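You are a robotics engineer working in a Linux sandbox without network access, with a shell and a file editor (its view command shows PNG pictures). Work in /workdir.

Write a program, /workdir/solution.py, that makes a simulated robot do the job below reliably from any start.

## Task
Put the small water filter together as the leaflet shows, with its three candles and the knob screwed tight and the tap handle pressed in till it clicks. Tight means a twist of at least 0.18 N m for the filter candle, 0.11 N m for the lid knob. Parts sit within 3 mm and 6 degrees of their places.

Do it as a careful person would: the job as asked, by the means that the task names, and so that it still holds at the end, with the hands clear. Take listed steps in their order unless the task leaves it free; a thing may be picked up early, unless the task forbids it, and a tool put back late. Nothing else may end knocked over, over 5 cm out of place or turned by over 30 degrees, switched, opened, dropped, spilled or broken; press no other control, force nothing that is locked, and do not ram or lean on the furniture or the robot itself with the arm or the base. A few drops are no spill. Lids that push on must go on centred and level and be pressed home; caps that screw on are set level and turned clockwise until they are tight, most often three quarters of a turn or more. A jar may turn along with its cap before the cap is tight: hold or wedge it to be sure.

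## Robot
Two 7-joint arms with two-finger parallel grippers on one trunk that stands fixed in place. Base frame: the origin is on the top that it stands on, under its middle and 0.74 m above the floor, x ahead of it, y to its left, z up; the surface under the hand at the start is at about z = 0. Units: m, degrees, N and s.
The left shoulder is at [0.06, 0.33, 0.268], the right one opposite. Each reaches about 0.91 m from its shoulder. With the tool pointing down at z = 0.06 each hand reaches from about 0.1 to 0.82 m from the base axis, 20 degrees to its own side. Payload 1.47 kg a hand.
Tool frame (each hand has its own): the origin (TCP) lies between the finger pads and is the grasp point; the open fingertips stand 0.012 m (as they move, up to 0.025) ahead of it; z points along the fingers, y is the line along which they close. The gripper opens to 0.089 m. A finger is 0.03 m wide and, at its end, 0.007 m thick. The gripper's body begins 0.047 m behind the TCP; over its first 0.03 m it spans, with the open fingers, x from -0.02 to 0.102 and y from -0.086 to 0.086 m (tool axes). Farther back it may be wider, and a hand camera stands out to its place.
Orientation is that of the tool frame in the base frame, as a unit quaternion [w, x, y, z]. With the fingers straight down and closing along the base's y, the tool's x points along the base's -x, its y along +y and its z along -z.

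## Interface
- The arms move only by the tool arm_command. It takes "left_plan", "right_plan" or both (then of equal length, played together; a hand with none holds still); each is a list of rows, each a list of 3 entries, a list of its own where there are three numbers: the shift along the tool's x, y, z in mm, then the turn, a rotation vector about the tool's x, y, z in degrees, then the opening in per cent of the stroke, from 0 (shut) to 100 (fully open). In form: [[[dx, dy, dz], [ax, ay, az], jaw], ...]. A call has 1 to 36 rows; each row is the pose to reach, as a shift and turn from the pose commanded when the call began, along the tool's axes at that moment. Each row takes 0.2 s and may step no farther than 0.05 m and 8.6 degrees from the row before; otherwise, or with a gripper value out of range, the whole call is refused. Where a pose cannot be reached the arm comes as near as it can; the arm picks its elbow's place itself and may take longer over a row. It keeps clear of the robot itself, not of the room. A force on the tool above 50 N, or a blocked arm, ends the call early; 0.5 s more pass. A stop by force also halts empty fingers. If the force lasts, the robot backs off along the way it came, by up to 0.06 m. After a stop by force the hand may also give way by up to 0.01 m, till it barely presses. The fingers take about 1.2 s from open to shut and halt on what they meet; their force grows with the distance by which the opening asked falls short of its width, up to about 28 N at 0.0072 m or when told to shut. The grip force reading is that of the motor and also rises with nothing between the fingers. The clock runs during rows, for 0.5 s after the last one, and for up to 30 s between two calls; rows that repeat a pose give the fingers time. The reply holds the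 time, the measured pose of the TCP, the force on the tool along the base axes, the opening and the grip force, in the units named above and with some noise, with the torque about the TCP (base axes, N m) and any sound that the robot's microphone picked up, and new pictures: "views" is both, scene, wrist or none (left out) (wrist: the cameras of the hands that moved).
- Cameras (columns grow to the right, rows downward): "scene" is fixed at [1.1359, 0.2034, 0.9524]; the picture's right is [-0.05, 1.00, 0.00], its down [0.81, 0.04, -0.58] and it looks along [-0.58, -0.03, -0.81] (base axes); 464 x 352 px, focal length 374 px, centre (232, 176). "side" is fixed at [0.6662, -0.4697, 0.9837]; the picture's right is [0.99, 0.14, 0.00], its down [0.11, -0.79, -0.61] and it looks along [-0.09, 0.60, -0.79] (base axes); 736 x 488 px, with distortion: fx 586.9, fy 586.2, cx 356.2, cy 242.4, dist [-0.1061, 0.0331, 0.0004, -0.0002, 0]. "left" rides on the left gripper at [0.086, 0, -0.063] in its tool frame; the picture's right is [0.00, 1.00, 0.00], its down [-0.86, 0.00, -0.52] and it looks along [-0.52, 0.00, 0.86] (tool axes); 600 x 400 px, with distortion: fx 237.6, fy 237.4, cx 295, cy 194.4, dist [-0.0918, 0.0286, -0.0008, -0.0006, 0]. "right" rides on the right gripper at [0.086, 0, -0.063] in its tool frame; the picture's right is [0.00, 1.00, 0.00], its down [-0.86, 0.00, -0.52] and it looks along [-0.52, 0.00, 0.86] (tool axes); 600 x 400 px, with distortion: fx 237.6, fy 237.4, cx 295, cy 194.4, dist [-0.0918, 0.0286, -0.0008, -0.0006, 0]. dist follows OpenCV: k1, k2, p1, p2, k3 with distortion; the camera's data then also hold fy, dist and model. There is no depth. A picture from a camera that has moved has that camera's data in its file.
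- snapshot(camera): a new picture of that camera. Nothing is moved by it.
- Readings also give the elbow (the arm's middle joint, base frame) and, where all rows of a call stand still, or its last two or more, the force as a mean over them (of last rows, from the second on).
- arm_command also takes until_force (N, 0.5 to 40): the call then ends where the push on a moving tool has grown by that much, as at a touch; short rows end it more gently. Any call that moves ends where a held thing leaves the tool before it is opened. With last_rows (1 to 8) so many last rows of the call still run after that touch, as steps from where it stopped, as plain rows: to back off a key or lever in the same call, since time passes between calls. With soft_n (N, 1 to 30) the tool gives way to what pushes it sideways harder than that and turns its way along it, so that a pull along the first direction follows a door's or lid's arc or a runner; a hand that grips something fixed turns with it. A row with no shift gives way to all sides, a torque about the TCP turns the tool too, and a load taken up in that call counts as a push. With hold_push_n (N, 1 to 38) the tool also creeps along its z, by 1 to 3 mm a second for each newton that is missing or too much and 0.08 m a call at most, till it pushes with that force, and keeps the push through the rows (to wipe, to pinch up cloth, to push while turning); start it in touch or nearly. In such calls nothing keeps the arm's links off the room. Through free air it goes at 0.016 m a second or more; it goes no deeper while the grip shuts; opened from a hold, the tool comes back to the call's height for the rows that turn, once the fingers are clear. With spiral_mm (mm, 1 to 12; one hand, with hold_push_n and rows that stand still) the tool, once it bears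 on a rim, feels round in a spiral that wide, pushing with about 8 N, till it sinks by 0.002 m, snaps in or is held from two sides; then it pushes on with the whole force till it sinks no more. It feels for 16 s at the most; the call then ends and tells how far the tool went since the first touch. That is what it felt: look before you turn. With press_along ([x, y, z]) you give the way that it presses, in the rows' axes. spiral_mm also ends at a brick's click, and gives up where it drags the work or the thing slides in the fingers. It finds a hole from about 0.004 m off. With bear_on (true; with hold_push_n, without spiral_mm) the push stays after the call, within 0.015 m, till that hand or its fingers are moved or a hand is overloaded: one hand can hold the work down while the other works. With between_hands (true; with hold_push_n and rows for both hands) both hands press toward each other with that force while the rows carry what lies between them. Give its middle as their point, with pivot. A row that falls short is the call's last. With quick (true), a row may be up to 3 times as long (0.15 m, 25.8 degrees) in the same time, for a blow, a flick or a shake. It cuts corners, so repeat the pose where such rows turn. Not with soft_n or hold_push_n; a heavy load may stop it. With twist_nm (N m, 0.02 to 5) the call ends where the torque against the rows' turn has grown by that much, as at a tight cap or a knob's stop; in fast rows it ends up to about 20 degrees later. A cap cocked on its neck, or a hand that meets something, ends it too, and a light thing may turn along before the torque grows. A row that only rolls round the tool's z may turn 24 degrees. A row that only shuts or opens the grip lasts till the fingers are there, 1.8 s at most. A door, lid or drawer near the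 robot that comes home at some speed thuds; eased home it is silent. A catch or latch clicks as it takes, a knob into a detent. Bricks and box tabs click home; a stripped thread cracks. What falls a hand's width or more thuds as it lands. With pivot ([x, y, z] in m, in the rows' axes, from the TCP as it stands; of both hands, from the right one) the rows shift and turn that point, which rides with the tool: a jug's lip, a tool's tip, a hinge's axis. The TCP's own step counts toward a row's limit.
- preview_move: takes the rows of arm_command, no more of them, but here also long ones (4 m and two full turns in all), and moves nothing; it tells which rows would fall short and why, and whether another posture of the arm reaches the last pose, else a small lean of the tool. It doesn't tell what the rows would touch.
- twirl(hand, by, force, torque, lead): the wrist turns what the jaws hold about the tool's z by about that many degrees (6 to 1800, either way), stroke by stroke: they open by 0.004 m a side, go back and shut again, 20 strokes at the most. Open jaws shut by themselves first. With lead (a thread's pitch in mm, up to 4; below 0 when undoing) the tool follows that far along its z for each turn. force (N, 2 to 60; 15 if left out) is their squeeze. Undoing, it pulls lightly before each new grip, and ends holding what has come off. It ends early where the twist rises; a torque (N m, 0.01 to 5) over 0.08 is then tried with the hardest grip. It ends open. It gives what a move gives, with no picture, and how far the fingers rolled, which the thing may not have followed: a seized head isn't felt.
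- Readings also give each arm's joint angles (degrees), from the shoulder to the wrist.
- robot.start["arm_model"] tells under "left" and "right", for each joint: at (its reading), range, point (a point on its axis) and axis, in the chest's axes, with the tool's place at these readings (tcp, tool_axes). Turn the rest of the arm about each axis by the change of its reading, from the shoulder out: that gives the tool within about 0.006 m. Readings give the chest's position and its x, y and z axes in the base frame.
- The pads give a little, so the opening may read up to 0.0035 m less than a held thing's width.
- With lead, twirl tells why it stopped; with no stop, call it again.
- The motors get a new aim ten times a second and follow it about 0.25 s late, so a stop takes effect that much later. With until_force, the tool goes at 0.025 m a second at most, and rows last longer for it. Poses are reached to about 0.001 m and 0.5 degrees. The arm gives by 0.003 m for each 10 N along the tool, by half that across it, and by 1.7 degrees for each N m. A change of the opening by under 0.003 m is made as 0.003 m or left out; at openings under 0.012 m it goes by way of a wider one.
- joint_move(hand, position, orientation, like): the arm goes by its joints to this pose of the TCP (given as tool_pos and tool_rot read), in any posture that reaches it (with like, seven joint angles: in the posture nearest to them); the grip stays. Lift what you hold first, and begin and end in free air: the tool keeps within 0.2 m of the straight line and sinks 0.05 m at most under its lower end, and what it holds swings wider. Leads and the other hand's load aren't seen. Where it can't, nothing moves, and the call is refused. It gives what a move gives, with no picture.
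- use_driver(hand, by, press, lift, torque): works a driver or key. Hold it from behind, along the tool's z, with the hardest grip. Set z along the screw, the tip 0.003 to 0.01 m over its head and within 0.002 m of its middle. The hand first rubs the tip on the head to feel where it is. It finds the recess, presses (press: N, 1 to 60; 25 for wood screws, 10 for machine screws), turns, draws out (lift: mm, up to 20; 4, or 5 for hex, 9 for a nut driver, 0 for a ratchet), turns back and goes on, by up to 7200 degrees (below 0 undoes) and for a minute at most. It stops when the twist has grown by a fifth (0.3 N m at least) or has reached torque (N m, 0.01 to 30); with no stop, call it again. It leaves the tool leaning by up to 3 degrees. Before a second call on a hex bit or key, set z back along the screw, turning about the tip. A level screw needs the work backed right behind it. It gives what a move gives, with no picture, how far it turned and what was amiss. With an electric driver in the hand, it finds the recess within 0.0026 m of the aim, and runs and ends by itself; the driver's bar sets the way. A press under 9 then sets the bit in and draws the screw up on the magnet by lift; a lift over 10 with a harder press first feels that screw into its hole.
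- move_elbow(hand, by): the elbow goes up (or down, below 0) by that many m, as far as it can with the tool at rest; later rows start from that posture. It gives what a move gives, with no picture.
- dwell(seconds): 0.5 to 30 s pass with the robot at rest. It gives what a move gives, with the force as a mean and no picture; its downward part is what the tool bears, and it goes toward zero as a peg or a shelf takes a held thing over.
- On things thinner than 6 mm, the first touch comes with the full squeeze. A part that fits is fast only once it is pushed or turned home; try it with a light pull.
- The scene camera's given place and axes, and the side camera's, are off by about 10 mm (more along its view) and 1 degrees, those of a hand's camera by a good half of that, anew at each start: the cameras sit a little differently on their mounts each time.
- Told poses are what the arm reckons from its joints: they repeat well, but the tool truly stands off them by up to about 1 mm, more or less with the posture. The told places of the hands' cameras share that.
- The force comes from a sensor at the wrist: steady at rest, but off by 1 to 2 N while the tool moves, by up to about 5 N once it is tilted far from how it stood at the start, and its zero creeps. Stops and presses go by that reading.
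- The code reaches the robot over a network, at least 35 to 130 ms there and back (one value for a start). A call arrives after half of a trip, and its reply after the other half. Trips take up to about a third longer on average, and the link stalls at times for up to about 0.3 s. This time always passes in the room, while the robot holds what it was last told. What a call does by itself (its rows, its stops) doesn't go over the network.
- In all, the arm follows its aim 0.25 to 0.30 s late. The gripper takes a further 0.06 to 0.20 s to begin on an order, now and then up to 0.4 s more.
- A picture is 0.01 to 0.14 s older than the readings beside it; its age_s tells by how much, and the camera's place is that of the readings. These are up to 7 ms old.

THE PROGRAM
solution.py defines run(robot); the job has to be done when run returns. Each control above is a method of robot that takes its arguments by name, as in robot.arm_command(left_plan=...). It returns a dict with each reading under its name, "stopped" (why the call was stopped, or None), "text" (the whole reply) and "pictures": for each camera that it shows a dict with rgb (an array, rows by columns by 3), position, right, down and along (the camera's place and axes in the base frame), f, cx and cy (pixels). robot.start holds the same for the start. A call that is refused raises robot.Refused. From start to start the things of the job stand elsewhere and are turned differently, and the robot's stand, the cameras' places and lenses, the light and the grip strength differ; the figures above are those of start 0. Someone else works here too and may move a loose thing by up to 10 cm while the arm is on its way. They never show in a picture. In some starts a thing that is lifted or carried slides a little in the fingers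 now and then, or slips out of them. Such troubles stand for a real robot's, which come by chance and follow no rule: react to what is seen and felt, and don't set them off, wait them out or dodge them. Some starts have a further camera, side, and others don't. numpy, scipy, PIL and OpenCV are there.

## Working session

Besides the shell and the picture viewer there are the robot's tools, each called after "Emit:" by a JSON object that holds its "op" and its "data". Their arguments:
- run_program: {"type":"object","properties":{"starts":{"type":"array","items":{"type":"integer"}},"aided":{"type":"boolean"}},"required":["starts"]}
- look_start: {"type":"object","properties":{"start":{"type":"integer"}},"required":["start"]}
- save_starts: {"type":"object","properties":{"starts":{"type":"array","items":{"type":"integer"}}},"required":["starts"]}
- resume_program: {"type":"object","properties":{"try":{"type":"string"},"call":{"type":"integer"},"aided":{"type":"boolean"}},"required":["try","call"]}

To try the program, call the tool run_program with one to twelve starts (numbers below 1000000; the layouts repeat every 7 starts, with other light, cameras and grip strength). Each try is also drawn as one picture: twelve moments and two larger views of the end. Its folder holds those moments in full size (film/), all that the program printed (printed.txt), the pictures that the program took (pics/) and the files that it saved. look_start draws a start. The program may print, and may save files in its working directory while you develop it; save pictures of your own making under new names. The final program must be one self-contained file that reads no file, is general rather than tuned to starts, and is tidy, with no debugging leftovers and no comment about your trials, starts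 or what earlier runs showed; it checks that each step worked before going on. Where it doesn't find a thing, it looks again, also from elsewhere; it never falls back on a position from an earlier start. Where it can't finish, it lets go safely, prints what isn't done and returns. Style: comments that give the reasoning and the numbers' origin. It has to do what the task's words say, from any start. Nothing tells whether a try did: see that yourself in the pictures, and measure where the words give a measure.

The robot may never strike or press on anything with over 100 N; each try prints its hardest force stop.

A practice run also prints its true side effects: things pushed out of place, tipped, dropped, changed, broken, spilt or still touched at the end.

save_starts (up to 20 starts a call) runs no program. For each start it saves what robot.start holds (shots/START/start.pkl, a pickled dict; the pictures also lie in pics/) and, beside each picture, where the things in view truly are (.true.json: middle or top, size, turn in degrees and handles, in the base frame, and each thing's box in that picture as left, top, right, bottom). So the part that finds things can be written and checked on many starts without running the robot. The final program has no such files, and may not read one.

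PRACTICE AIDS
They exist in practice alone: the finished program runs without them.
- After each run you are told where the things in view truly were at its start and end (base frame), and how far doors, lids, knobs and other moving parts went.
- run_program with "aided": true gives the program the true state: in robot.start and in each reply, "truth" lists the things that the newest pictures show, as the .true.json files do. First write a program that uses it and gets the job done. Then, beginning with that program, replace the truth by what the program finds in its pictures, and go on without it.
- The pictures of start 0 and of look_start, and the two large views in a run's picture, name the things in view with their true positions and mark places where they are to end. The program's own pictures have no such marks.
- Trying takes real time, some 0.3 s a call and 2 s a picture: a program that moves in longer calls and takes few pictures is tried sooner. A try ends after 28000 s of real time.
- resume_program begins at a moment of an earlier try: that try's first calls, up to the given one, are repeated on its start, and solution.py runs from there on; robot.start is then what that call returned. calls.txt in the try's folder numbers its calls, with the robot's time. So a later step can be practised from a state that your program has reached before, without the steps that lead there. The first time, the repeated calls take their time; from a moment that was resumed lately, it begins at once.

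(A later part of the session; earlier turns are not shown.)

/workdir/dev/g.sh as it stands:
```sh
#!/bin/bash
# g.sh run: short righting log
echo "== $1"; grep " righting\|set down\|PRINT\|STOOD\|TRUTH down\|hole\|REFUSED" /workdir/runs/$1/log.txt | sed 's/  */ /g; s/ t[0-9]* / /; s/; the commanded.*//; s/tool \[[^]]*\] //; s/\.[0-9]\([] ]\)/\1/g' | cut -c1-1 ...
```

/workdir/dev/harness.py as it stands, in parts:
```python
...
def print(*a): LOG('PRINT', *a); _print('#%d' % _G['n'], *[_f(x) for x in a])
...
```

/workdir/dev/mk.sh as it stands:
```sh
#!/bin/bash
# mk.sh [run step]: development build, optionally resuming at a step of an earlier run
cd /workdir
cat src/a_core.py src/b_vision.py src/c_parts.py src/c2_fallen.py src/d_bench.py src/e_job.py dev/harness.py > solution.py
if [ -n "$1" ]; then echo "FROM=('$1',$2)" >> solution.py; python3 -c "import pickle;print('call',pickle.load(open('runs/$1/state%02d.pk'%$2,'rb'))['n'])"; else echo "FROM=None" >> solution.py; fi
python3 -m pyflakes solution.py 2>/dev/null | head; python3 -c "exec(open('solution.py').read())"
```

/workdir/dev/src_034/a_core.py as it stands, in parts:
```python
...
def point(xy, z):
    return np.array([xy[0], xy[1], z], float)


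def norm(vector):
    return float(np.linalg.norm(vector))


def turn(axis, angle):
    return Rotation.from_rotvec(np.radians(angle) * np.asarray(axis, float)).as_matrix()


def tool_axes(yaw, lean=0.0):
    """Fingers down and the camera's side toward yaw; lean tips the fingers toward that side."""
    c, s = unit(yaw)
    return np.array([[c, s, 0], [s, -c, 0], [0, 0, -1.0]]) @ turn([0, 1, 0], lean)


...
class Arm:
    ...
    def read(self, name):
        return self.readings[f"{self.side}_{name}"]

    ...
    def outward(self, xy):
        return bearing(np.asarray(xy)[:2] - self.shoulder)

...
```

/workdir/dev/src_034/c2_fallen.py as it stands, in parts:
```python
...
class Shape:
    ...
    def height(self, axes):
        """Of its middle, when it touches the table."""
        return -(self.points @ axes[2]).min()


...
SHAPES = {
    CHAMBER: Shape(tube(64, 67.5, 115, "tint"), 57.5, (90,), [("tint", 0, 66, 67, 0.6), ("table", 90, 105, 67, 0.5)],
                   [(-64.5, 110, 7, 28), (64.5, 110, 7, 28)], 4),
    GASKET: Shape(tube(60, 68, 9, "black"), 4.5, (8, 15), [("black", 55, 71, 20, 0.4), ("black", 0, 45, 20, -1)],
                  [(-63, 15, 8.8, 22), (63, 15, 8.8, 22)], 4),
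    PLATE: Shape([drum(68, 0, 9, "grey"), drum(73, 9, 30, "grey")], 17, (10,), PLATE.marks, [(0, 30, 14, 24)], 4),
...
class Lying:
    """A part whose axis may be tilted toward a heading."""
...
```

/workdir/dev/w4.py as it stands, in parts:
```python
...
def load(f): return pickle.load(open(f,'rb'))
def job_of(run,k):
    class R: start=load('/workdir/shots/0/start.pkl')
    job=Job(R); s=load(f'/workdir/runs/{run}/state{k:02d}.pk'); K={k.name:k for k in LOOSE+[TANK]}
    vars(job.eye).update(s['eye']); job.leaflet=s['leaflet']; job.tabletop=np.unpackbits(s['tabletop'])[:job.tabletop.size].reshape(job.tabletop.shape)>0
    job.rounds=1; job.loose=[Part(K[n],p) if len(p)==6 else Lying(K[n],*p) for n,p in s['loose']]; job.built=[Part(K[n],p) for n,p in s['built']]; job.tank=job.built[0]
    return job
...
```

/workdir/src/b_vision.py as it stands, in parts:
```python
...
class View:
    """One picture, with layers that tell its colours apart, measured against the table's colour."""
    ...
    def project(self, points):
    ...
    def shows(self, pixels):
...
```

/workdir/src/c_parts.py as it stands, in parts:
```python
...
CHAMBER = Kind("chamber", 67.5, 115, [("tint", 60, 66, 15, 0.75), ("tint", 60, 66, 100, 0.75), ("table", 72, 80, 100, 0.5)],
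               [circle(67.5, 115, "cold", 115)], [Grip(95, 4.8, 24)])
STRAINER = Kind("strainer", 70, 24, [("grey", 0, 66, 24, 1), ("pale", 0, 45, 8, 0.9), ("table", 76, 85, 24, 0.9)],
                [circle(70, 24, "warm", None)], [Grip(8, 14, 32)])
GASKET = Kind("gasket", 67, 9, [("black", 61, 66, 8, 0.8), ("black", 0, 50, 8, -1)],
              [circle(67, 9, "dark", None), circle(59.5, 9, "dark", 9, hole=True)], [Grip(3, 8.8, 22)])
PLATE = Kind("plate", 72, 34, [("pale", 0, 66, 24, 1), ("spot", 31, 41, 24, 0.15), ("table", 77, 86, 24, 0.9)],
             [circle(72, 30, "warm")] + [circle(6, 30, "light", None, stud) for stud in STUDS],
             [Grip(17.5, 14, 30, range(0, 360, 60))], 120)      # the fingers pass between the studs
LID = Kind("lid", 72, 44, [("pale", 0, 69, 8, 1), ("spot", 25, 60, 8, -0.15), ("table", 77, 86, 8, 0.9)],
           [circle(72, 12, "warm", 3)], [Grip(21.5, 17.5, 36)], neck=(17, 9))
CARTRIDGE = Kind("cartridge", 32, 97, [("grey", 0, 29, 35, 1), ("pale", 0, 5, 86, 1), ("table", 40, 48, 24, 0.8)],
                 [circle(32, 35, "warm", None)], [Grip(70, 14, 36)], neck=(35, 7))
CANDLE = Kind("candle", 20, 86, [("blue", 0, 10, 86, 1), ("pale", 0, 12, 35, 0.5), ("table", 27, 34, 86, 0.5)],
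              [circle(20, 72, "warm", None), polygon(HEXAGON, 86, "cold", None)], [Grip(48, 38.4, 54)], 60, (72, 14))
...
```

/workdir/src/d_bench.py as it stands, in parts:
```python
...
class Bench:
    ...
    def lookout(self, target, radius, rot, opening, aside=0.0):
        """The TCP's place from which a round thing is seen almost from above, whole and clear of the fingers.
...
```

Emit:
{"op": "run_program", "data": {"starts": [21,22,23,17,18,26,20], "aided": true}}

```text
start 21: the program ran to its end; ended at 1626 s after 1166 calls; force stops 0; side effects: none; picture: runs/036_start21/film.png
truly, at the start (base frame, m): small filter tank middle [0.443, 0.085, 0.068], turned 53.0 degrees; mineral cartridge middle [0.588, 0.43, 0.049], turned 140.0 degrees; candle plate middle [0.619, 0.286, 0.017], turned 135.0 degrees; candle seal middle [0.594, -0.023, 0.004], turned 19.0 degrees; candle seal middle [0.598, 0.112, 0.004], turned -60.0 degrees; candle seal middle [0.654, 0.0, 0.004], turned 139.0 degrees; large gasket middle [0.177, 0.011, 0.029], turned -53.0 degrees; upper chamber middle [0.35, -0.079, 0.058], turned -53.0 degrees; strainer middle [0.177, 0.011, 0.012], turned -53.0 degrees; small filter lid middle [0.756, 0.162, 0.022], turned -137.0 degrees; tap handle middle [0.514, 0.242, 0.018], turned -60.0 degrees; filter candle middle [0.633, 0.504, 0.043], turned 162.0 degrees; filter candle middle [0.686, 0.452, 0.043], turned 159.0 degrees; filter candle middle [0.45, 0.276, 0.043], turned -55.0 degrees; lid knob middle [0.562, 0.202, 0.011], turned -45.0 degrees; water filter leaflet middle [0.4, 0.522, 0.133], turned 55.0 degrees
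truly, at the end (base frame, m): small filter tank middle [0.443, 0.085, 0.068], turned 53.0 degrees; mineral cartridge middle [0.419, 0.102, 0.073], turned 93.0 degrees; candle plate middle [0.419, 0.103, 0.144], turned 51.0 degrees; candle seal middle [0.392, 0.127, 0.143], turned 114.0 degrees; candle seal middle [0.452, 0.117, 0.143], turned -38.0 degrees; candle seal middle [0.413, 0.068, 0.143], turned 74.0 degrees; large gasket middle [0.419, 0.103, 0.144], turned -77.0 degrees; upper chamber middle [0.42, 0.104, 0.206], turned 19.0 degrees; strainer middle [0.419, 0.105, 0.255], turned 34.0 degrees; small filter lid middle [0.419, 0.106, 0.281], turned -107.0 degrees; tap handle middle [0.514, 0.031, 0.064], turned -127.0 degrees; filter candle middle [0.391, 0.126, 0.19], turned 142.0 degrees; filter candle middle [0.453, 0.116, 0.19], turned 157.0 degrees; filter candle middle [0.413, 0.068, 0.19], turned -38.0 degrees; lid knob middle [0.419, 0.106, 0.301], turned -35.0 degrees
#77 own drops: ['candle', 'lid']
#379 candle 1: own drop of the candle, lean 19
#922 the lid: own drop of the lid, lean 2
#1017 the knob: the fingers did not close on the knob as they should
end at 1166 1625.9 real 2385

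start 22: the program ran to its end; ended at 2420 s after 1607 calls; force stops 0; side effects: none; picture: runs/036_start22/film.png
truly, at the start (base frame, m): small filter tank middle [0.424, 0.05, 0.068], turned 65.0 degrees; mineral cartridge middle [0.633, 0.467, 0.049], turned 148.0 degrees; candle plate middle [0.619, 0.286, 0.017], turned 135.0 degrees; candle seal middle [0.648, -0.002, 0.004], turned 18.0 degrees; candle seal middle [0.583, 0.133, 0.004], turned -44.0 degrees; candle seal middle [0.604, 0.065, 0.004], turned 164.0 degrees; large gasket middle [0.137, 0.055, 0.029], turned -43.0 degrees; upper chamber middle [0.296, -0.12, 0.058], turned -11.0 degrees; strainer middle [0.137, 0.055, 0.012], turned -43.0 degrees; small filter lid middle [0.729, 0.157, 0.022], turned -135.0 degrees; tap handle middle [0.508, 0.162, 0.018], turned -30.0 degrees; filter candle middle [0.759, 0.415, 0.043], turned 119.0 degrees; filter candle middle [0.712, 0.356, 0.043], turned 112.0 degrees; filter candle middle [0.455, 0.23, 0.043], turned -42.0 degrees; lid knob middle [0.562, 0.202, 0.011], turned -45.0 degrees; water filter leaflet middle [0.405, 0.482, 0.133], turned 46.0 degrees
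truly, at the end (base frame, m): small filter tank middle [0.424, 0.05, 0.068], turned 65.0 degrees; mineral cartridge middle [0.398, 0.062, 0.073], turned 110.0 degrees; candle plate middle [0.397, 0.063, 0.144], turned 66.0 degrees; candle seal middle [0.4, 0.028, 0.143], turned 3.0 degrees; candle seal middle [0.425, 0.084, 0.143], turned -1.0 degrees; candle seal middle [0.363, 0.078, 0.143], turned 4.0 degrees; large gasket middle [0.397, 0.064, 0.144], turned 106.0 degrees; upper chamber middle [0.396, 0.063, 0.206], turned 75.0 degrees; strainer middle [0.395, 0.063, 0.255], turned 65.0 degrees; small filter lid middle [0.394, 0.063, 0.281], turned -86.0 degrees; tap handle middle [0.505, 0.012, 0.064], turned -115.0 degrees; filter candle middle [0.364, 0.078, 0.19], turned 93.0 degrees; filter candle middle [0.426, 0.084, 0.19], turned 103.0 degrees; filter candle middle [0.401, 0.027, 0.19], turned 145.0 degrees; lid knob middle [0.394, 0.063, 0.301], turned 48.0 degrees
#77 own drops: ['handle', 'seal', 'candle', 'gasket', 'lid', 'knob']
#96 the tap handle: own drop of the handle, lean 25
#541 seal 3: own drop of the seal, lean 14
#669 candle 1: own drop of the candle, lean 13
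#1063 the gasket: own drop of the gasket, lean 7
#1276 the lid: own drop of the lid, lean 4
#1378 the knob: own drop of the knob, lean 21
end at 1607 2420.3 real 3211

start 23: the program ran to its end; ended at 874 s after 612 calls; force stops 0; side effects: filter2 seal1 on the floor; picture: runs/036_start23/film.png
truly, at the start (base frame, m): small filter tank middle [0.418, 0.039, 0.068], turned 50.0 degrees; mineral cartridge middle [0.671, 0.512, 0.049], turned 157.0 degrees; candle plate middle [0.619, 0.286, 0.017], turned 135.0 degrees; candle seal middle [0.667, 0.045, 0.004], turned 41.0 degrees; candle seal middle [0.602, -0.013, 0.004], turned -25.0 degrees; candle seal middle [0.612, 0.095, 0.004], turned 125.0 degrees; large gasket middle [0.163, 0.091, 0.029], turned -18.0 degrees; upper chamber middle [0.274, -0.117, 0.058], turned -38.0 degrees; strainer middle [0.163, 0.091, 0.012], turned -18.0 degrees; small filter lid middle [0.748, 0.156, 0.022], turned -136.0 degrees; tap handle middle [0.492, 0.141, 0.018], turned -34.0 degrees; filter candle middle [0.756, 0.392, 0.043], turned 128.0 degrees; filter candle middle [0.606, 0.437, 0.043], turned 122.0 degrees; filter candle middle [0.466, 0.204, 0.043], turned -74.0 degrees; lid knob middle [0.562, 0.202, 0.011], turned -45.0 degrees; water filter leaflet middle [0.383, 0.479, 0.133], turned 51.0 degrees
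truly, at the end (base frame, m): small filter tank middle [0.418, 0.039, 0.068], turned 50.0 degrees; mineral cartridge middle [0.396, 0.058, 0.073], turned 97.0 degrees; candle plate middle [0.395, 0.059, 0.144], turned 52.0 degrees; candle seal middle [0.873, -0.698, -0.726], turned 119.0 degrees; candle seal middle [0.428, 0.072, 0.143], turned 45.0 degrees; candle seal middle [0.366, 0.082, 0.143], turned -97.0 degrees; large gasket middle [0.163, 0.091, 0.029], turned -18.0 degrees; upper chamber middle [0.274, -0.117, 0.058], turned -38.0 degrees; strainer middle [0.163, 0.091, 0.012], turned -18.0 degrees; small filter lid middle [0.748, 0.156, 0.022], turned -136.0 degrees; tap handle middle [0.486, -0.018, 0.064], turned -130.0 degrees; filter candle middle [0.756, 0.392, 0.043], turned 128.0 degrees; filter candle middle [0.606, 0.437, 0.043], turned 122.0 degrees; filter candle middle [0.466, 0.204, 0.043], turned -74.0 degrees; lid knob middle [0.562, 0.202, 0.011], turned -45.0 degrees; water filter leaflet middle [0.383, 0.479, 0.133], turned 51.0 degrees
#77 own drops: ['plate', 'seal', 'candle', 'gasket', 'chamber', 'lid', 'knob']
#199 the candle plate: own drop of the plate, lean 6
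#418 seal 3: own drop of the seal, lean 18
#456 seal 3: no seal is in sight
#494 seal 3: no seal is in sight
#532 seal 3: no seal is in sight
#570 seal 3: no seal is in sight
#608 seal 3: no seal is in sight
#608 Not done: seal 3, candle 1, candle 2, candle 3, the plate's turn, the gasket, the chamber, the strainer, the lid, the knob
end at 612 873.8 real 936

start 17: the program ran to its end; ended at 1409 s after 1026 calls; force stops 0; side effects: none; picture: runs/036_start17/film.png
truly, at the start (base frame, m): small filter tank middle [0.457, 0.075, 0.068], turned 57.0 degrees; mineral cartridge middle [0.64, 0.508, 0.049], turned 141.0 degrees; candle plate middle [0.603, 0.306, 0.017], turned 134.0 degrees; candle seal middle [0.637, 0.03, 0.004], turned 25.0 degrees; candle seal middle [0.616, 0.149, 0.004], turned -45.0 degrees; candle seal middle [0.647, 0.111, 0.004], turned 134.0 degrees; large gasket middle [0.221, 0.029, 0.029], turned -25.0 degrees; upper chamber middle [0.386, -0.156, 0.058], turned -55.0 degrees; strainer middle [0.221, 0.029, 0.012], turned -25.0 degrees; small filter lid middle [0.736, 0.191, 0.022], turned -130.0 degrees; tap handle middle [0.561, 0.195, 0.018], turned -59.0 degrees; filter candle middle [0.57, 0.446, 0.043], turned 156.0 degrees; filter candle middle [0.721, 0.36, 0.043], turned 161.0 degrees; filter candle middle [0.431, 0.273, 0.043], turned -35.0 degrees; lid knob middle [0.508, 0.246, 0.011], turned -55.0 degrees; water filter leaflet middle [0.395, 0.513, 0.133], turned 50.0 degrees
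truly, at the end (base frame, m): small filter tank middle [0.457, 0.075, 0.068], turned 57.0 degrees; mineral cartridge middle [0.433, 0.091, 0.073], turned 90.0 degrees; candle plate middle [0.433, 0.091, 0.144], turned 57.0 degrees; candle seal middle [0.402, 0.111, 0.143], turned -119.0 degrees; candle seal middle [0.465, 0.107, 0.143], turned 18.0 degrees; candle seal middle [0.43, 0.055, 0.143], turned -131.0 degrees; large gasket middle [0.433, 0.092, 0.144], turned 19.0 degrees; upper chamber middle [0.434, 0.091, 0.206], turned 18.0 degrees; strainer middle [0.433, 0.091, 0.255], turned 58.0 degrees; small filter lid middle [0.433, 0.092, 0.281], turned -95.0 degrees; tap handle middle [0.532, 0.026, 0.064], turned -121.0 degrees; filter candle middle [0.403, 0.11, 0.19], turned 136.0 degrees; filter candle middle [0.431, 0.055, 0.19], turned 154.0 degrees; filter candle middle [0.465, 0.107, 0.19], turned -36.0 degrees; lid knob middle [0.433, 0.092, 0.301], turned -51.0 degrees
#77 own drops: ['seal', 'strainer']
#337 seal 3: own drop of the seal, lean 10
#817 the strainer: own drop of the strainer, lean 0
end at 1026 1408.7 real 2189

start 18: the program ran to its end; ended at 1558 s after 1071 calls; force stops 0; side effects: none; picture: runs/036_start18/film.png
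truly, at the start (base frame, m): small filter tank middle [0.446, 0.065, 0.068], turned 51.0 degrees; mineral cartridge middle [0.584, 0.518, 0.049], turned 130.0 degrees; candle plate middle [0.617, 0.307, 0.017], turned 135.0 degrees; candle seal middle [0.645, -0.01, 0.004], turned 67.0 degrees; candle seal middle [0.575, 0.116, 0.004], turned -38.0 degrees; candle seal middle [0.692, 0.061, 0.004], turned 134.0 degrees; large gasket middle [0.198, -0.004, 0.029], turned -25.0 degrees; upper chamber middle [0.371, -0.105, 0.058], turned -46.0 degrees; strainer middle [0.198, -0.004, 0.012], turned -25.0 degrees; small filter lid middle [0.755, 0.172, 0.022], turned -149.0 degrees; tap handle middle [0.524, 0.165, 0.018], turned -45.0 degrees; filter candle middle [0.719, 0.362, 0.043], turned 139.0 degrees; filter candle middle [0.646, 0.461, 0.043], turned 153.0 degrees; filter candle middle [0.485, 0.245, 0.043], turned -74.0 degrees; lid knob middle [0.562, 0.202, 0.011], turned -45.0 degrees; water filter leaflet middle [0.379, 0.543, 0.133], turned 46.0 degrees
truly, at the end (base frame, m): small filter tank middle [0.446, 0.065, 0.068], turned 51.0 degrees; mineral cartridge middle [0.424, 0.084, 0.073], turned 73.0 degrees; candle plate middle [0.423, 0.084, 0.144], turned 50.0 degrees; candle seal middle [0.457, 0.097, 0.143], turned 118.0 degrees; candle seal middle [0.418, 0.048, 0.143], turned 34.0 degrees; candle seal middle [0.395, 0.108, 0.143], turned -87.0 degrees; large gasket middle [0.422, 0.084, 0.144], turned -18.0 degrees; upper chamber middle [0.423, 0.085, 0.206], turned 20.0 degrees; strainer middle [0.422, 0.086, 0.255], turned 58.0 degrees; small filter lid middle [0.422, 0.087, 0.281], turned -120.0 degrees; tap handle middle [0.515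, 0.009, 0.064], turned -128.0 degrees; filter candle middle [0.396, 0.107, 0.19], turned 131.0 degrees; filter candle middle [0.417, 0.049, 0.19], turned 124.0 degrees; filter candle middle [0.457, 0.096, 0.19], turned -65.0 degrees; lid knob middle [0.422, 0.087, 0.301], turned -35.0 degrees
#77 own drops: ['seal', 'chamber']
#239 seal 1: own drop of the seal, lean 9
#833 the chamber: own drop of the chamber, lean 4
end at 1071 1558.0 real 2311

start 26: the program ran to its end; ended at 2093 s after 1464 calls; force stops 0; side effects: none; picture: runs/036_start26/film.png
truly, at the start (base frame, m): small filter tank middle [0.44, 0.051, 0.068], turned 68.0 degrees; mineral cartridge middle [0.644, 0.496, 0.049], turned 159.0 degrees; candle plate middle [0.619, 0.286, 0.017], turned 135.0 degrees; candle seal middle [0.614, 0.008, 0.004], turned 43.0 degrees; candle seal middle [0.598, 0.11, 0.004], turned -32.0 degrees; candle seal middle [0.647, -0.031, 0.004], turned 116.0 degrees; large gasket middle [0.137, 0.069, 0.029], turned -30.0 degrees; upper chamber middle [0.325, -0.125, 0.058], turned -49.0 degrees; strainer middle [0.137, 0.069, 0.012], turned -30.0 degrees; small filter lid middle [0.743, 0.141, 0.022], turned -135.0 degrees; tap handle middle [0.515, 0.169, 0.018], turned -58.0 degrees; filter candle middle [0.738, 0.442, 0.043], turned 130.0 degrees; filter candle middle [0.561, 0.418, 0.043], turned 160.0 degrees; filter candle middle [0.386, 0.255, 0.043], turned -78.0 degrees; lid knob middle [0.562, 0.202, 0.011], turned -45.0 degrees; water filter leaflet middle [0.402, 0.496, 0.133], turned 42.0 degrees
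truly, at the end (base frame, m): small filter tank middle [0.439, 0.05, 0.068], turned 68.0 degrees; mineral cartridge middle [0.413, 0.06, 0.073], turned 116.0 degrees; candle plate middle [0.412, 0.061, 0.144], turned 68.0 degrees; candle seal middle [0.378, 0.075, 0.143], turned -101.0 degrees; candle seal middle [0.44, 0.085, 0.143], turned 28.0 degrees; candle seal middle [0.417, 0.027, 0.143], turned 66.0 degrees; large gasket middle [0.412, 0.063, 0.144], turned 35.0 degrees; upper chamber middle [0.411, 0.062, 0.206], turned 42.0 degrees; strainer middle [0.411, 0.063, 0.255], turned 80.0 degrees; small filter lid middle [0.411, 0.063, 0.281], turned -81.0 degrees; tap handle middle [0.522, 0.016, 0.064], turned -113.0 degrees; filter candle middle [0.378, 0.075, 0.19], turned 107.0 degrees; filter candle middle [0.417, 0.026, 0.19], turned 5.0 degrees; filter candle middle [0.44, 0.084, 0.19], turned -66.0 degrees; lid knob middle [0.411, 0.063, 0.301], turned -27.0 degrees
#77 own drops: ['candle', 'knob']
#191 the candle plate: stopped in row 4 (left hand): the held thing left the tool
#269 the candle plate: stopped in row 5 (left hand): the held thing left the tool
#628 candle 2: own drop of the candle, lean 17
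#864 candle 3: stopped in row 5 (left hand): the held thing left the tool
#1038 the gasket: stopped in row 5 (left hand): the held thing left the tool
#1239 the knob: own drop of the knob, lean 22
end at 1464 2093.3 real 2842

start 20: the program ran to its end; ended at 1357 s after 843 calls; force stops 0; side effects: none; picture: runs/036_start20/film.png
truly, at the start (base frame, m): small filter tank middle [0.396, 0.016, 0.068], turned 70.0 degrees; mineral cartridge middle [0.551, 0.414, 0.049], turned 148.0 degrees; candle plate middle [0.583, 0.251, 0.017], turned 135.0 degrees; candle seal middle [0.602, -0.034, 0.004], turned 20.0 degrees; candle seal middle [0.532, 0.097, 0.004], turned -82.0 degrees; candle seal middle [0.658, 0.006, 0.004], turned 130.0 degrees; large gasket middle [0.147, 0.087, 0.029], turned -43.0 degrees; upper chamber middle [0.235, -0.134, 0.058], turned -45.0 degrees; strainer middle [0.147, 0.087, 0.012], turned -43.0 degrees; small filter lid middle [0.696, 0.125, 0.022], turned -131.0 degrees; tap handle middle [0.475, 0.136, 0.018], turned -49.0 degrees; filter candle middle [0.688, 0.428, 0.043], turned 139.0 degrees; filter candle middle [0.632, 0.362, 0.043], turned 127.0 degrees; filter candle middle [0.449, 0.208, 0.043], turned -35.0 degrees; lid knob middle [0.527, 0.166, 0.011], turned -45.0 degrees; water filter leaflet middle [0.371, 0.51, 0.133], turned 57.0 degrees
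truly, at the end (base frame, m): small filter tank middle [0.396, 0.016, 0.068], turned 70.0 degrees; mineral cartridge middle [0.369, 0.026, 0.073], turned 119.0 degrees; candle plate middle [0.583, 0.247, 0.017], turned 133.0 degrees; candle seal middle [0.602, -0.034, 0.004], turned 20.0 degrees; candle seal middle [0.532, 0.097, 0.004], turned -82.0 degrees; candle seal middle [0.658, 0.006, 0.004], turned 130.0 degrees; large gasket middle [0.147, 0.087, 0.029], turned -43.0 degrees; upper chamber middle [0.235, -0.134, 0.058], turned -45.0 degrees; strainer middle [0.147, 0.087, 0.012], turned -43.0 degrees; small filter lid middle [0.696, 0.125, 0.022], turned -131.0 degrees; tap handle middle [0.48, -0.014, 0.064], turned 70.0 degrees; filter candle middle [0.688, 0.428, 0.043], turned 139.0 degrees; filter candle middle [0.632, 0.362, 0.043], turned 127.0 degrees; filter candle middle [0.449, 0.208, 0.043], turned -35.0 degrees; lid knob middle [0.527, 0.166, 0.011], turned -45.0 degrees; water filter leaflet middle [0.371, 0.51, 0.133], turned 57.0 degrees
#77 own drops: ['handle', 'cartridge', 'plate', 'candle', 'strainer']
#96 the tap handle: own drop of the handle, lean 24
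#171 the tap handle: the fingers met something beside the handle
#397 the cartridge: own drop of the cartridge, lean 25
#524 the candle plate: own drop of the plate, lean 7
#587 the candle plate: the plate is not where it seemed to be
#650 the candle plate: the plate is not where it seemed to be
#713 the candle plate: the plate is not where it seemed to be
#776 the candle plate: the plate is not where it seemed to be
#839 the candle plate: the plate is not where it seemed to be
#839 Not done: the candle plate, seal 1, seal 2, seal 3, candle 1, candle 2, candle 3, the plate's turn, the gasket, the chamber, the strainer, the lid, the knob
end at 843 1356.7 real 1342
```

```bash
cd /workdir; dev/mk.sh; for s in 21 22 17 18 26; do echo == $s; grep "seated\|gauged" runs/036_start$s/log.txt | cut -d' ' -f1,3- | sed 's/  */ /g' | tr '\n' ';'; echo; done; sed -n '/own drop of the plate/,$p' runs/036_start20/log.txt | cut -c1-200 | head -12
```

```text
== 21
#170 seated [-0.2 -0.59] -2.353;#212 seated [ 0.97 -0.13] -1.411;#440 gauged [ 0.14 -0.44 0.9 ];#527 gauged [0.65 0.04 0.8 ];#716 gauged [ 0.26 -0.23 0.8 ];#874 seated [1.1 1.6] -1.65;#904 seated [ 0.11 -0.56] -0.8527;#1006 seated [0.01 0.15] -0.9023;#1094 gauged [ 0.15 -0.61 -0.7 ];
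== 22
#376 seated [ 0.33 -0.8 ] -1.685;#418 seated [ 0.8 -1. ] -0.9205;#731 gauged [0.3 0. 1. ];#819 gauged [ 0.11 -0.11 0.8 ];#967 gauged [ 0.25 -0.56 0.8 ];#1228 seated [-1.1 0.8] -1.118;#1258 seated [ 0.03 -0.41] -0.9391;#1360 seated [-0.95 -0.98] -1.462;#1533 gauged [ 0.04 0.28 -0.5 ];
== 17
#172 seated [ 0.91 -0.36] -1.028;#216 seated [ 0.74 -0.23] -0.6404;#469 gauged [0.33 0.55 0.8 ];#557 gauged [0.55 0. 0.9 ];#647 gauged [-0.3 -0.41 0.8 ];#801 seated [-0.13 0.35] -1.692;#901 seated [0.75 0.49] -0.2058;#932 seated [-0. -1.2] -1.646;#952 gauged [ 0.47 0.09 -0.6 ];
== 18
#173 seated [-0.14 0.22] -1.596;#217 seated [-0.21 0.02] -1.435;#508 gauged [-0.01 0.26 0.9 ];#597 gauged [0.62 0.45 0.8 ];#685 gauged [0.74 0.22 0.7 ];#917 seated [-1.1 0.7] -1.424;#946 seated [ 0.21 -0.53] -1.748;#977 seated [-0.25 -0.16] -2.229;#999 gauged [-0.23 0.45 -0.7 ];
== 26
#166 seated [ 0.32 -0.92] -1.505;#368 seated [ 0.26 -0.3 ] -0.6024;#544 gauged [ 0.21 -0.02 0.8 ];#690 gauged [ 0.28 -0.19 1. ];#945 gauged [ 0.25 -0.35 0.5 ];#1161 seated [-0.8 1.3] -0.9976;#1191 seated [ 0.71 -0.07] -1.352;#1221 seated [-0.6 -1.1] -2.434;#1392 gauged [ 0.5 0.14 -0.7 ];
#524 t845 PRINT the candle plate: own drop of the plate, lean 7
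#558 t896 stray plate 0.99 [582.4 246.1] 4
#558 t896 lie plate [(0, 0.93), (3, 0.91), (0, 0.87), (10, 0.93)] [581.3 247.5  17.9] [12.4 -0.1]
#558 t896 found [('chamber', [234.0, -133.0], -1), ('gasket', [147.0, 89.0], -1), ('lid', [695.0, 125.0], -1), ('strainer', [149.0, 88.0], -1), ('candle', [630.0, 359.0], -1), ('candle', [447.0, 208.0
#567 t916 check tank 0.96 [-0.11 -0.05  0.  ] [339.9   0.    0. ]
#587 t948 PRINT the candle plate: the plate is not where it seemed to be
#621 t996 stray plate 1 [582.2 246.2] 4
#621 t996 lie plate [(0, 0.94), (0, 0.92), (0, 0.88), (9, 0.93)] [581.3 247.4  20.4] [59.2  0.2]
#621 t996 found [('chamber', [234.0, -133.0], -1), ('gasket', [147.0, 89.0], -1), ('lid', [695.0, 126.0], -1), ('strainer', [149.0, 88.0], -1), ('candle', [631.0, 362.0], -1), ('candle', [448.0, 209.0
#630 t1018 check tank 0.83 [0.14 0.14 0.  ] [340.   0.   0.]
#650 t1049 PRINT the candle plate: the plate is not where it seemed to be
#684 t1097 stray plate 0.99 [582.2 245.9] 4
```

```bash
cd /workdir; cat > dev/conc.py <<'E'
# offsets of the parts from the tank's axis through a run (truth)
import sys,glob,pickle,numpy as np
N={'candle plate':'pl','large gasket':'ga','upper chamber':'ch','strainer':'st','small filter lid':'li','lid knob':'kn','mineral cartridge':'ca'}
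for run in sys.argv[1:]:
    print('==',run); last=None; tank=None
    for f in sorted(glob.glob(f'/workdir/runs/{run}/[0-9]*.pkl')):
        T=pickle.load(open(f,'rb'))['truth'] or []
        for t in T:
            if t['name']=='small filter tank':
                a=np.radians(t['yaw']-90); tank=np.array(t['centre'][:2])-.029*np.array([np.cos(a),np.sin(a)])
        if tank is None: continue
        cur={N[t['name']]:np.round((np.array(t['centre'][:2])-tank)*1000,1) for t in T if t['name'] in N and np.linalg.norm(np.array(t['centre'][:2])-tank)<.01 and not f.endswith('over.pkl')}
        cur['T']=np.round(tank*1000,1)
        last=last or {}
        if any(k not in last or abs(v-last[k]).max()>.5 for k,v in cur.items()):
            last.update(cur); print(f.split('/')[-1][:-4],' '.join(f'{k}({v[0]},{v[1]})' for k,v in last.items()))
E
python3 dev/conc.py 036_start21 036_start22 036_start18 | cut -c1-150
```

```text
== 036_start21
0006_00 T(419.8,102.5)
0165_02 T(419.8,102.5) ca(-0.8,-0.5)
0207_03 T(419.8,102.5) ca(-0.8,-0.5) pl(1.2,-0.5)
0260_04 T(419.8,102.5) ca(-0.8,-0.5) pl(-0.8,1.5)
0309_05 T(419.8,102.5) ca(-0.8,-0.5) pl(-0.8,0.5)
0357_06 T(419.8,102.5) ca(-0.8,-0.5) pl(-1.8,0.5)
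0453_07 T(419.8,102.5) ca(-0.8,-0.5) pl(-0.8,0.5)
0504_08 T(419.8,102.5) ca(-0.8,-0.5) pl(-0.8,1.5)
0594_09 T(419.8,102.5) ca(-0.8,-0.5) pl(-0.8,0.5)
0800_10 T(419.8,102.5) ca(-0.8,-0.5) pl(-0.8,1.5)
0838_11 T(419.8,102.5) ca(-0.8,-0.5) pl(-0.8,0.5) ga(-0.8,0.5)
0871_12 T(419.8,102.5) ca(-0.8,-0.5) pl(-0.8,0.5) ga(-0.8,0.5) ch(0.2,1.5)
0901_13 T(419.8,102.5) ca(-0.8,-0.5) pl(-0.8,0.5) ga(-0.8,0.5) ch(0.2,1.5) st(0.2,1.5)
1003_14 T(419.8,102.5) ca(-0.8,-0.5) pl(-0.8,0.5) ga(-0.8,0.5) ch(0.2,1.5) st(0.2,1.5) li(0.2,1.5)
1108_15 T(419.8,102.5) ca(-0.8,-0.5) pl(-0.8,0.5) ga(-0.8,0.5) ch(0.2,1.5) st(0.2,1.5) li(-0.8,2.5) kn(-0.8,2.5)
1166_15end T(419.8,102.5) ca(-0.8,-0.5) pl(-0.8,0.5) ga(-0.8,0.5) ch(0.2,1.5) st(-0.8,2.5) li(-0.8,3.5) kn(-0.8,3.5)
== 036_start22
0006_00 T(397.7,62.3)
0371_02 T(397.7,62.3) ca(0.3,-0.3)
0413_03 T(397.7,62.3) ca(0.3,-0.3) pl(1.3,-0.3)
0467_04 T(397.7,62.3) ca(0.3,-0.3) pl(-0.7,0.7)
0795_08 T(397.7,62.3) ca(0.3,-0.3) pl(0.3,0.7)
0833_08 T(397.7,62.3) ca(0.3,-0.3) pl(-0.7,0.7)
0981_09 T(397.7,62.3) ca(0.3,-0.3) pl(-0.7,-0.3)
1031_10 T(397.7,62.3) ca(0.3,-0.3) pl(-0.7,0.7)
1192_11 T(397.7,62.3) ca(0.3,-0.3) pl(-0.7,0.7) ga(-0.7,1.7)
1225_12 T(397.7,62.3) ca(0.3,-0.3) pl(-0.7,0.7) ga(-0.7,0.7) ch(-1.7,0.7)
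1255_13 T(397.7,62.3) ca(0.3,-0.3) pl(-0.7,0.7) ga(-0.7,0.7) ch(-1.7,0.7) st(-1.7,-0.3)
1357_14 T(397.7,62.3) ca(0.3,-0.3) pl(-0.7,0.7) ga(-0.7,0.7) ch(-1.7,0.7) st(-1.7,-0.3) li(-2.7,-0.3)
1547_15 T(397.7,62.3) ca(0.3,-0.3) pl(-0.7,0.7) ga(-0.7,0.7) ch(-0.7,0.7) st(-1.7,-0.3) li(-2.7,-0.3) kn(-2.7,-0.3)
1607_15end T(397.7,62.3) ca(0.3,-0.3) pl(-0.7,0.7) ga(-0.7,1.7) ch(-1.7,0.7) st(-2.7,0.7) li(-3.7,0.7) kn(-3.7,0.7)
== 036_start18
0006_00 T(423.5,83.3)
0168_02 T(423.5,83.3) ca(0.5,0.7)
0212_03 T(423.5,83.3) ca(0.5,0.7) pl(0.5,-0.3)
0321_04 T(423.5,83.3) ca(0.5,0.7) pl(-0.5,0.7)
0414_06down T(423.5,83.3) ca(0.5,0.7) pl(-0.5,-0.3)
0480_06 T(423.5,83.3) ca(0.5,0.7) pl(-0.5,0.7)
0522_07 T(423.5,83.3) ca(0.5,0.7) pl(-0.5,1.7)
0573_08 T(423.5,83.3) ca(0.5,0.7) pl(-0.5,0.7)
0610_08 T(423.5,83.3) ca(0.5,0.7) pl(-0.5,1.7)
0662_09 T(423.5,83.3) ca(0.5,0.7) pl(-0.5,0.7)
0750_10 T(423.5,83.3) ca(0.5,0.7) pl(0.5,1.7)
0809_11 T(423.5,83.3) ca(0.5,0.7) pl(0.5,1.7) ga(-0.5,1.7)
0835_12trouble T(423.5,83.3) ca(0.5,0.7) pl(-0.5,0.7) ga(-1.5,0.7)
0914_12 T(423.5,83.3) ca(0.5,0.7) pl(0.5,0.7) ga(-0.5,0.7) ch(-0.5,1.7)
0943_13 T(423.5,83.3) ca(0.5,0.7) pl(0.5,0.7) ga(-0.5,0.7) ch(-0.5,1.7) st(0.5,1.7)
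0974_14 T(423.5,83.3) ca(0.5,0.7) pl(0.5,0.7) ga(-0.5,0.7) ch(-0.5,1.7) st(0.5,1.7) li(-0.5,1.7)
1013_15 T(423.5,83.3) ca(0.5,0.7) pl(0.5,0.7) ga(-0.5,0.7) ch(-0.5,1.7) st(0.5,1.7) li(-0.5,2.7) kn(-0.5,2.7)
1071_15end T(423.5,83.3) ca(0.5,0.7) pl(-0.5,0.7) ga(-1.5,0.7) ch(-0.5,1.7) st(-1.5,2.7) li(-1.5,3.7) kn(-1.5,3.7)
```

```bash
cd /workdir; for s in 20 22 21 26 18; do dev/g.sh 036_start$s | cut -c1-110; done; grep -h "^#10\(0[6-9]\|1[0-9]\) " runs/036_start21/log.txt | cut -c1-150; grep "^#1017 " runs/036_start21/moves.txt | cut -c1-100;  grep "stray knob" runs/036_start21/log.txt
```

```text
== 036_start20
#77 PRINT own drops: ['handle', 'cartridge', 'plate', 'candle', 'strainer']
#96 PRINT the tap handle: own drop of the handle, lean 24
#164 righting left [497 25 29] lean 15 False [ 38. 36 0. 98 -8 57 152] -2 38
#171 PRINT the tap handle: the fingers met something beside the handle
#239 righting left [499 18 26] lean 0 False [ 35 29 0. 112 -0. 37 56] -4 35
#248 set down [ 422 -145 26] 37 32 [ 52 39 0. 96 -0. 44 -15]
#255 TRUTH down handle off [ 0.76 -0.51 0.15] tilt 110 yaw 111
#277 righting left [ 444 -137 30] lean 38 69 [38 55 0. 69 33 77 48] 20 38
#288 set down [534 -78 35] 5 1000 [ 20 65 0. 66 63 88. -133]
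#296 TRUTH down handle off [1. 0. 1] tilt 3 yaw -37
#397 PRINT the cartridge: own drop of the cartridge, lean 25
#524 PRINT the candle plate: own drop of the plate, lean 7
#587 PRINT the candle plate: the plate is not where it seemed to be
#650 PRINT the candle plate: the plate is not where it seemed to be
#713 PRINT the candle plate: the plate is not where it seemed to be
#776 PRINT the candle plate: the plate is not where it seemed to be
#839 PRINT the candle plate: the plate is not where it seemed to be
#839 PRINT Not done: the candle plate, seal 1, seal 2, seal 3, candle 1, candle 2, candle 3, the plate's turn,
== 036_start22
#77 PRINT own drops: ['handle', 'seal', 'candle', 'gasket', 'lid', 'knob']
#96 PRINT the tap handle: own drop of the handle, lean 25
#164 righting left [418 202 26] lean 0 56 [ 19 7 0. 147 -0. 24 66] 1 38
#173 set down [ 474 -103 28. ] 15 1000 [ 28 64 0. 61 46 89 -134]
#179 TRUTH down handle off [-0.79 0.43 -0.73] tilt 124 yaw -56
#202 righting left [ 463 -112 26] lean 0 False [47 39 0. 95 -0. 44 78] 37 38
#211 set down [579 -55. 26] 29 41 [ 36 48 0. 79 -0. 51 127]
#218 TRUTH down handle off [ 0.63 -0.65 0.04] tilt 110 yaw 1
#242 righting right [579 -62 30] lean 38 69 [ 17 35 0. 108. 59 42 59] 36 38
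#252 set down [ 483 -125 29] 26 1000 [ 1 47 0. 100 54 86 -151]
#260 TRUTH down handle off [-0.37 0.05 -0.01] tilt 2 yaw -149
#541 PRINT seal 3: own drop of the seal, lean 14
#669 PRINT candle 1: own drop of the candle, lean 13
#906 righting left [526 284 29] lean 45 45 [ -6 44 0. 89 24 84 -156] 32 39
#917 set down [601 348 63] 60 1000 [-16 45 0. 83 36 82 39. ]
#923 TRUTH down candle off [ 0.39 -0.82 0.17] tilt 0 yaw 161
#1063 PRINT the gasket: own drop of the gasket, lean 7
#1124 righting left [214 35 48] lean 15 3 [ 57 -4. 0. 157 30 28 -109] 13 9
#1134 set down [589 401 31] 53 1000 [ -7 30 0. 109 0 43 2]
#1141 TRUTH down gasket off [1 0 0. ] tilt 1 yaw 110
#1276 PRINT the lid: own drop of the lid, lean 4
#1378 PRINT the knob: own drop of the knob, lean 21
#1431 hole 0.3336
#1431 righting left [632 230 30] lean 38 39 [ 0 62 0. 55 23 92 33] 13 33
#1442 set down [564 302 30] 82 1000 [ -10 37 0. 101 35 67 -140]
#1450 TRUTH down knob off [-0.43 0.37 -0.41] tilt 103 yaw -66
#1472 righting left [560. 285 29] lean 15 59 [ 9 23 0. 122 -25 34 -77] 39 33
#1481 set down [561 294 27] 39 1000 [ -16. 49 0. 90 45 85. -145]
#1489 TRUTH down knob off [-0 -1 0] tilt 10 yaw 49
#1511 hole 0.9926
== 036_start21
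#77 PRINT own drops: ['candle', 'lid']
#379 PRINT candle 1: own drop of the candle, lean 19
#614 righting left [435 217 31] lean 15 False [ 12 9 0. 143 29 30 63. ] 10 39
#623 set down [618 336 31] 44 56 [ 2 39 0. 92 -11 59 -32]
#629 TRUTH down candle off [ 0.05 -0.31 -0.99] tilt 90 yaw -133
#651 righting left [611 341 30] lean 30 60 [ -4 27 0. 121 63 23 74] 53 39
#662 set down [570 353 61. ] 31 1000 [ -24. 40 0. 101 54 79 -143]
#670 TRUTH down candle off [ 0.42 -0.69 -0 ] tilt 0 yaw -33
#922 PRINT the lid: own drop of the lid, lean 2
#1017 PRINT the knob: the fingers did not close on the knob as they should
#1071 hole 0.9682
== 036_start26
#77 PRINT own drops: ['candle', 'knob']
#191 PRINT the candle plate: stopped in row 4 (left hand): the held thing left the tool
#269 PRINT the candle plate: stopped in row 5 (left hand): the held thing left the tool
#628 PRINT candle 2: own drop of the candle, lean 17
#774 righting left [649 449 32. ] lean 0 False [-11 39 0. 95. 0. 45 10] 58 39
#781 set down [600 343 32] 63 34 [ -1 29 0. 111 0. 38 5]
#786 TRUTH down candle off [0.49 0.08 0.17] tilt 90 yaw 97
#808 righting left [607. 344 30] lean 30 60 [-2 55 0. 65 1 88 3] 33 39
#819 set down [592 351 60] 35 1000 [ -20 59 0. 66 39 101 -142]
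#827 TRUTH down candle off [ 0.03 -0.37 0 ] tilt 0 yaw 13
#864 PRINT candle 3: stopped in row 5 (left hand): the held thing left the tool
#1038 PRINT the gasket: stopped in row 5 (left hand): the held thing left the tool
#1239 PRINT the knob: own drop of the knob, lean 22
#1292 righting left [556 198 29] lean 15 False [ 10 29 0. 112 19 45 53] 31 33
#1301 set down [583 334 29] 92 70 [-0 36 0. 98 -0 60 -2]
#1308 TRUTH down knob off [0 0 1] tilt 43 yaw -124
#1330 righting left [580. 329 30] lean 30 9 [ 10 30 0. 112 -39 49 -53] 32 33
#1341 set down [554 285 29] 63 1000 [ 5 20 0. 131 -0 19 2]
#1348 TRUTH down knob off [0.31 0.38 0.16] tilt 1 yaw -27
#1370 hole 0.9857
== 036_start18
#77 PRINT own drops: ['seal', 'chamber']
#239 PRINT seal 1: own drop of the seal, lean 9
#396 righting left [510 134 29] lean 52 False [ 9 53 0. 76 28 94 -152] 2 27
#406 set down [537 368 29] 28 1000 [ 12 44 0. 94 -37 82 150]
#414 TRUTH down seal off [ 1 0 -0] tilt 0 yaw 141
#833 PRINT the chamber: own drop of the chamber, lean 4
#1006 t1393 check lid 0.98 [-0.94 -0.03 -0.9 ] [159.   -0.   -0.1]
#1006 t1393 seated [0.01 0.15] -0.9023
#1006 t1393 ===== 15 the knob
#1010 t1400 pick knob 1 [-0.08  0.28] [ 562.1  202.1    0.  -141.2    0.     0. ]
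#1017 t1409 PRINT the knob: the fingers did not close on the knob as they should
#1017 t1409.4 arm_command l  [562.3 202.7  30.3] o0.0 g21.0 F[0.0, 1.0, -0.4] M[-0.14, 0.04, 0.0] j7
#1052 t1459 stray knob 1 [526.  250.8] 4
```

```bash
cd /workdir; cat > tmp/t.py <<'E'
exec(open('/workdir/dev/w4.py').read().split("if __name__")[0])
job=job_of('036_start20',3); pic=load(sorted(glob.glob('runs/036_start20/*_03.pkl'))[0])['pic']
job.loose=[]
for kind,tilt in ((PLATE,0),(LID,0),(STRAINER,0),(GASKET,0),(CHAMBER,0),(CHAMBER,90),(CARTRIDGE,0),(CARTRIDGE,112),(CANDLE,90),(CANDLE,0)):
  out=[]
  for xy in ((.582,.246),(.75,.16),(.18,.02)):
    part=Lying(kind,point(xy,SHAPES[kind].height(turn([0,1,0],tilt))),30,tilt)
    for rad in (max(.055,kind.height),max(.055,kind.height,kind.radius+.03)):
        r=[]
        for side in (-135,-45,45,135):
            rot=tool_axes(job.arm.outward(xy)+side); pos=job.lookout(point(xy,part.top),rad,rot,.04,.085)
            v=View.__new__(View); v.picture,v.eye,v.gap,v.tool_pos,v.tool_rot=pic,job.eye,0,pos,rot
            r.append(round(100*v.shows(v.project(part.middle+part.shape.points@part.axes.T)).mean()))
        out.append(r)
  print(kind.name,tilt,*out)
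E
python3 tmp/t.py
```

```text
plate 0 [88, 88, 88, 88] [100, 100, 100, 100] [88, 88, 67, 75] [100, 100, 83, 71] [88, 100, 100, 88] [100, 100, 100, 100]
lid 0 [92, 92, 92, 92] [100, 100, 100, 100] [88, 88, 67, 75] [100, 100, 88, 73] [92, 100, 100, 92] [100, 100, 100, 100]
strainer 0 [90, 90, 90, 90] [100, 100, 100, 100] [94, 94, 67, 75] [100, 100, 85, 75] [90, 100, 100, 90] [100, 100, 100, 100]
gasket 0 [96, 96, 96, 96] [100, 100, 100, 100] [96, 96, 73, 75] [100, 100, 94, 75] [96, 100, 100, 96] [100, 100, 100, 100]
chamber 0 [100, 100, 100, 100] [100, 100, 100, 100] [100, 100, 85, 79] [100, 100, 85, 79] [100, 100, 100, 100] [100, 100, 100, 100]
chamber 90 [100, 100, 100, 100] [100, 100, 100, 100] [100, 100, 67, 75] [100, 100, 67, 75] [100, 100, 100, 100] [100, 100, 100, 100]
cartridge 0 [100, 100, 100, 100] [100, 100, 100, 100] [100, 100, 100, 100] [100, 100, 100, 100] [100, 100, 100, 100] [100, 100, 100, 100]
cartridge 112 [100, 100, 100, 100] [100, 100, 100, 100] [100, 100, 75, 100] [100, 100, 75, 100] [100, 100, 100, 100] [100, 100, 100, 100]
candle 90 [100, 100, 100, 100] [100, 100, 100, 100] [100, 100, 100, 100] [100, 100, 100, 100] [100, 100, 100, 100] [100, 100, 100, 100]
candle 0 [100, 100, 100, 100] [100, 100, 100, 100] [100, 100, 100, 100] [100, 100, 100, 100] [100, 100, 100, 100] [100, 100, 100, 100]
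```

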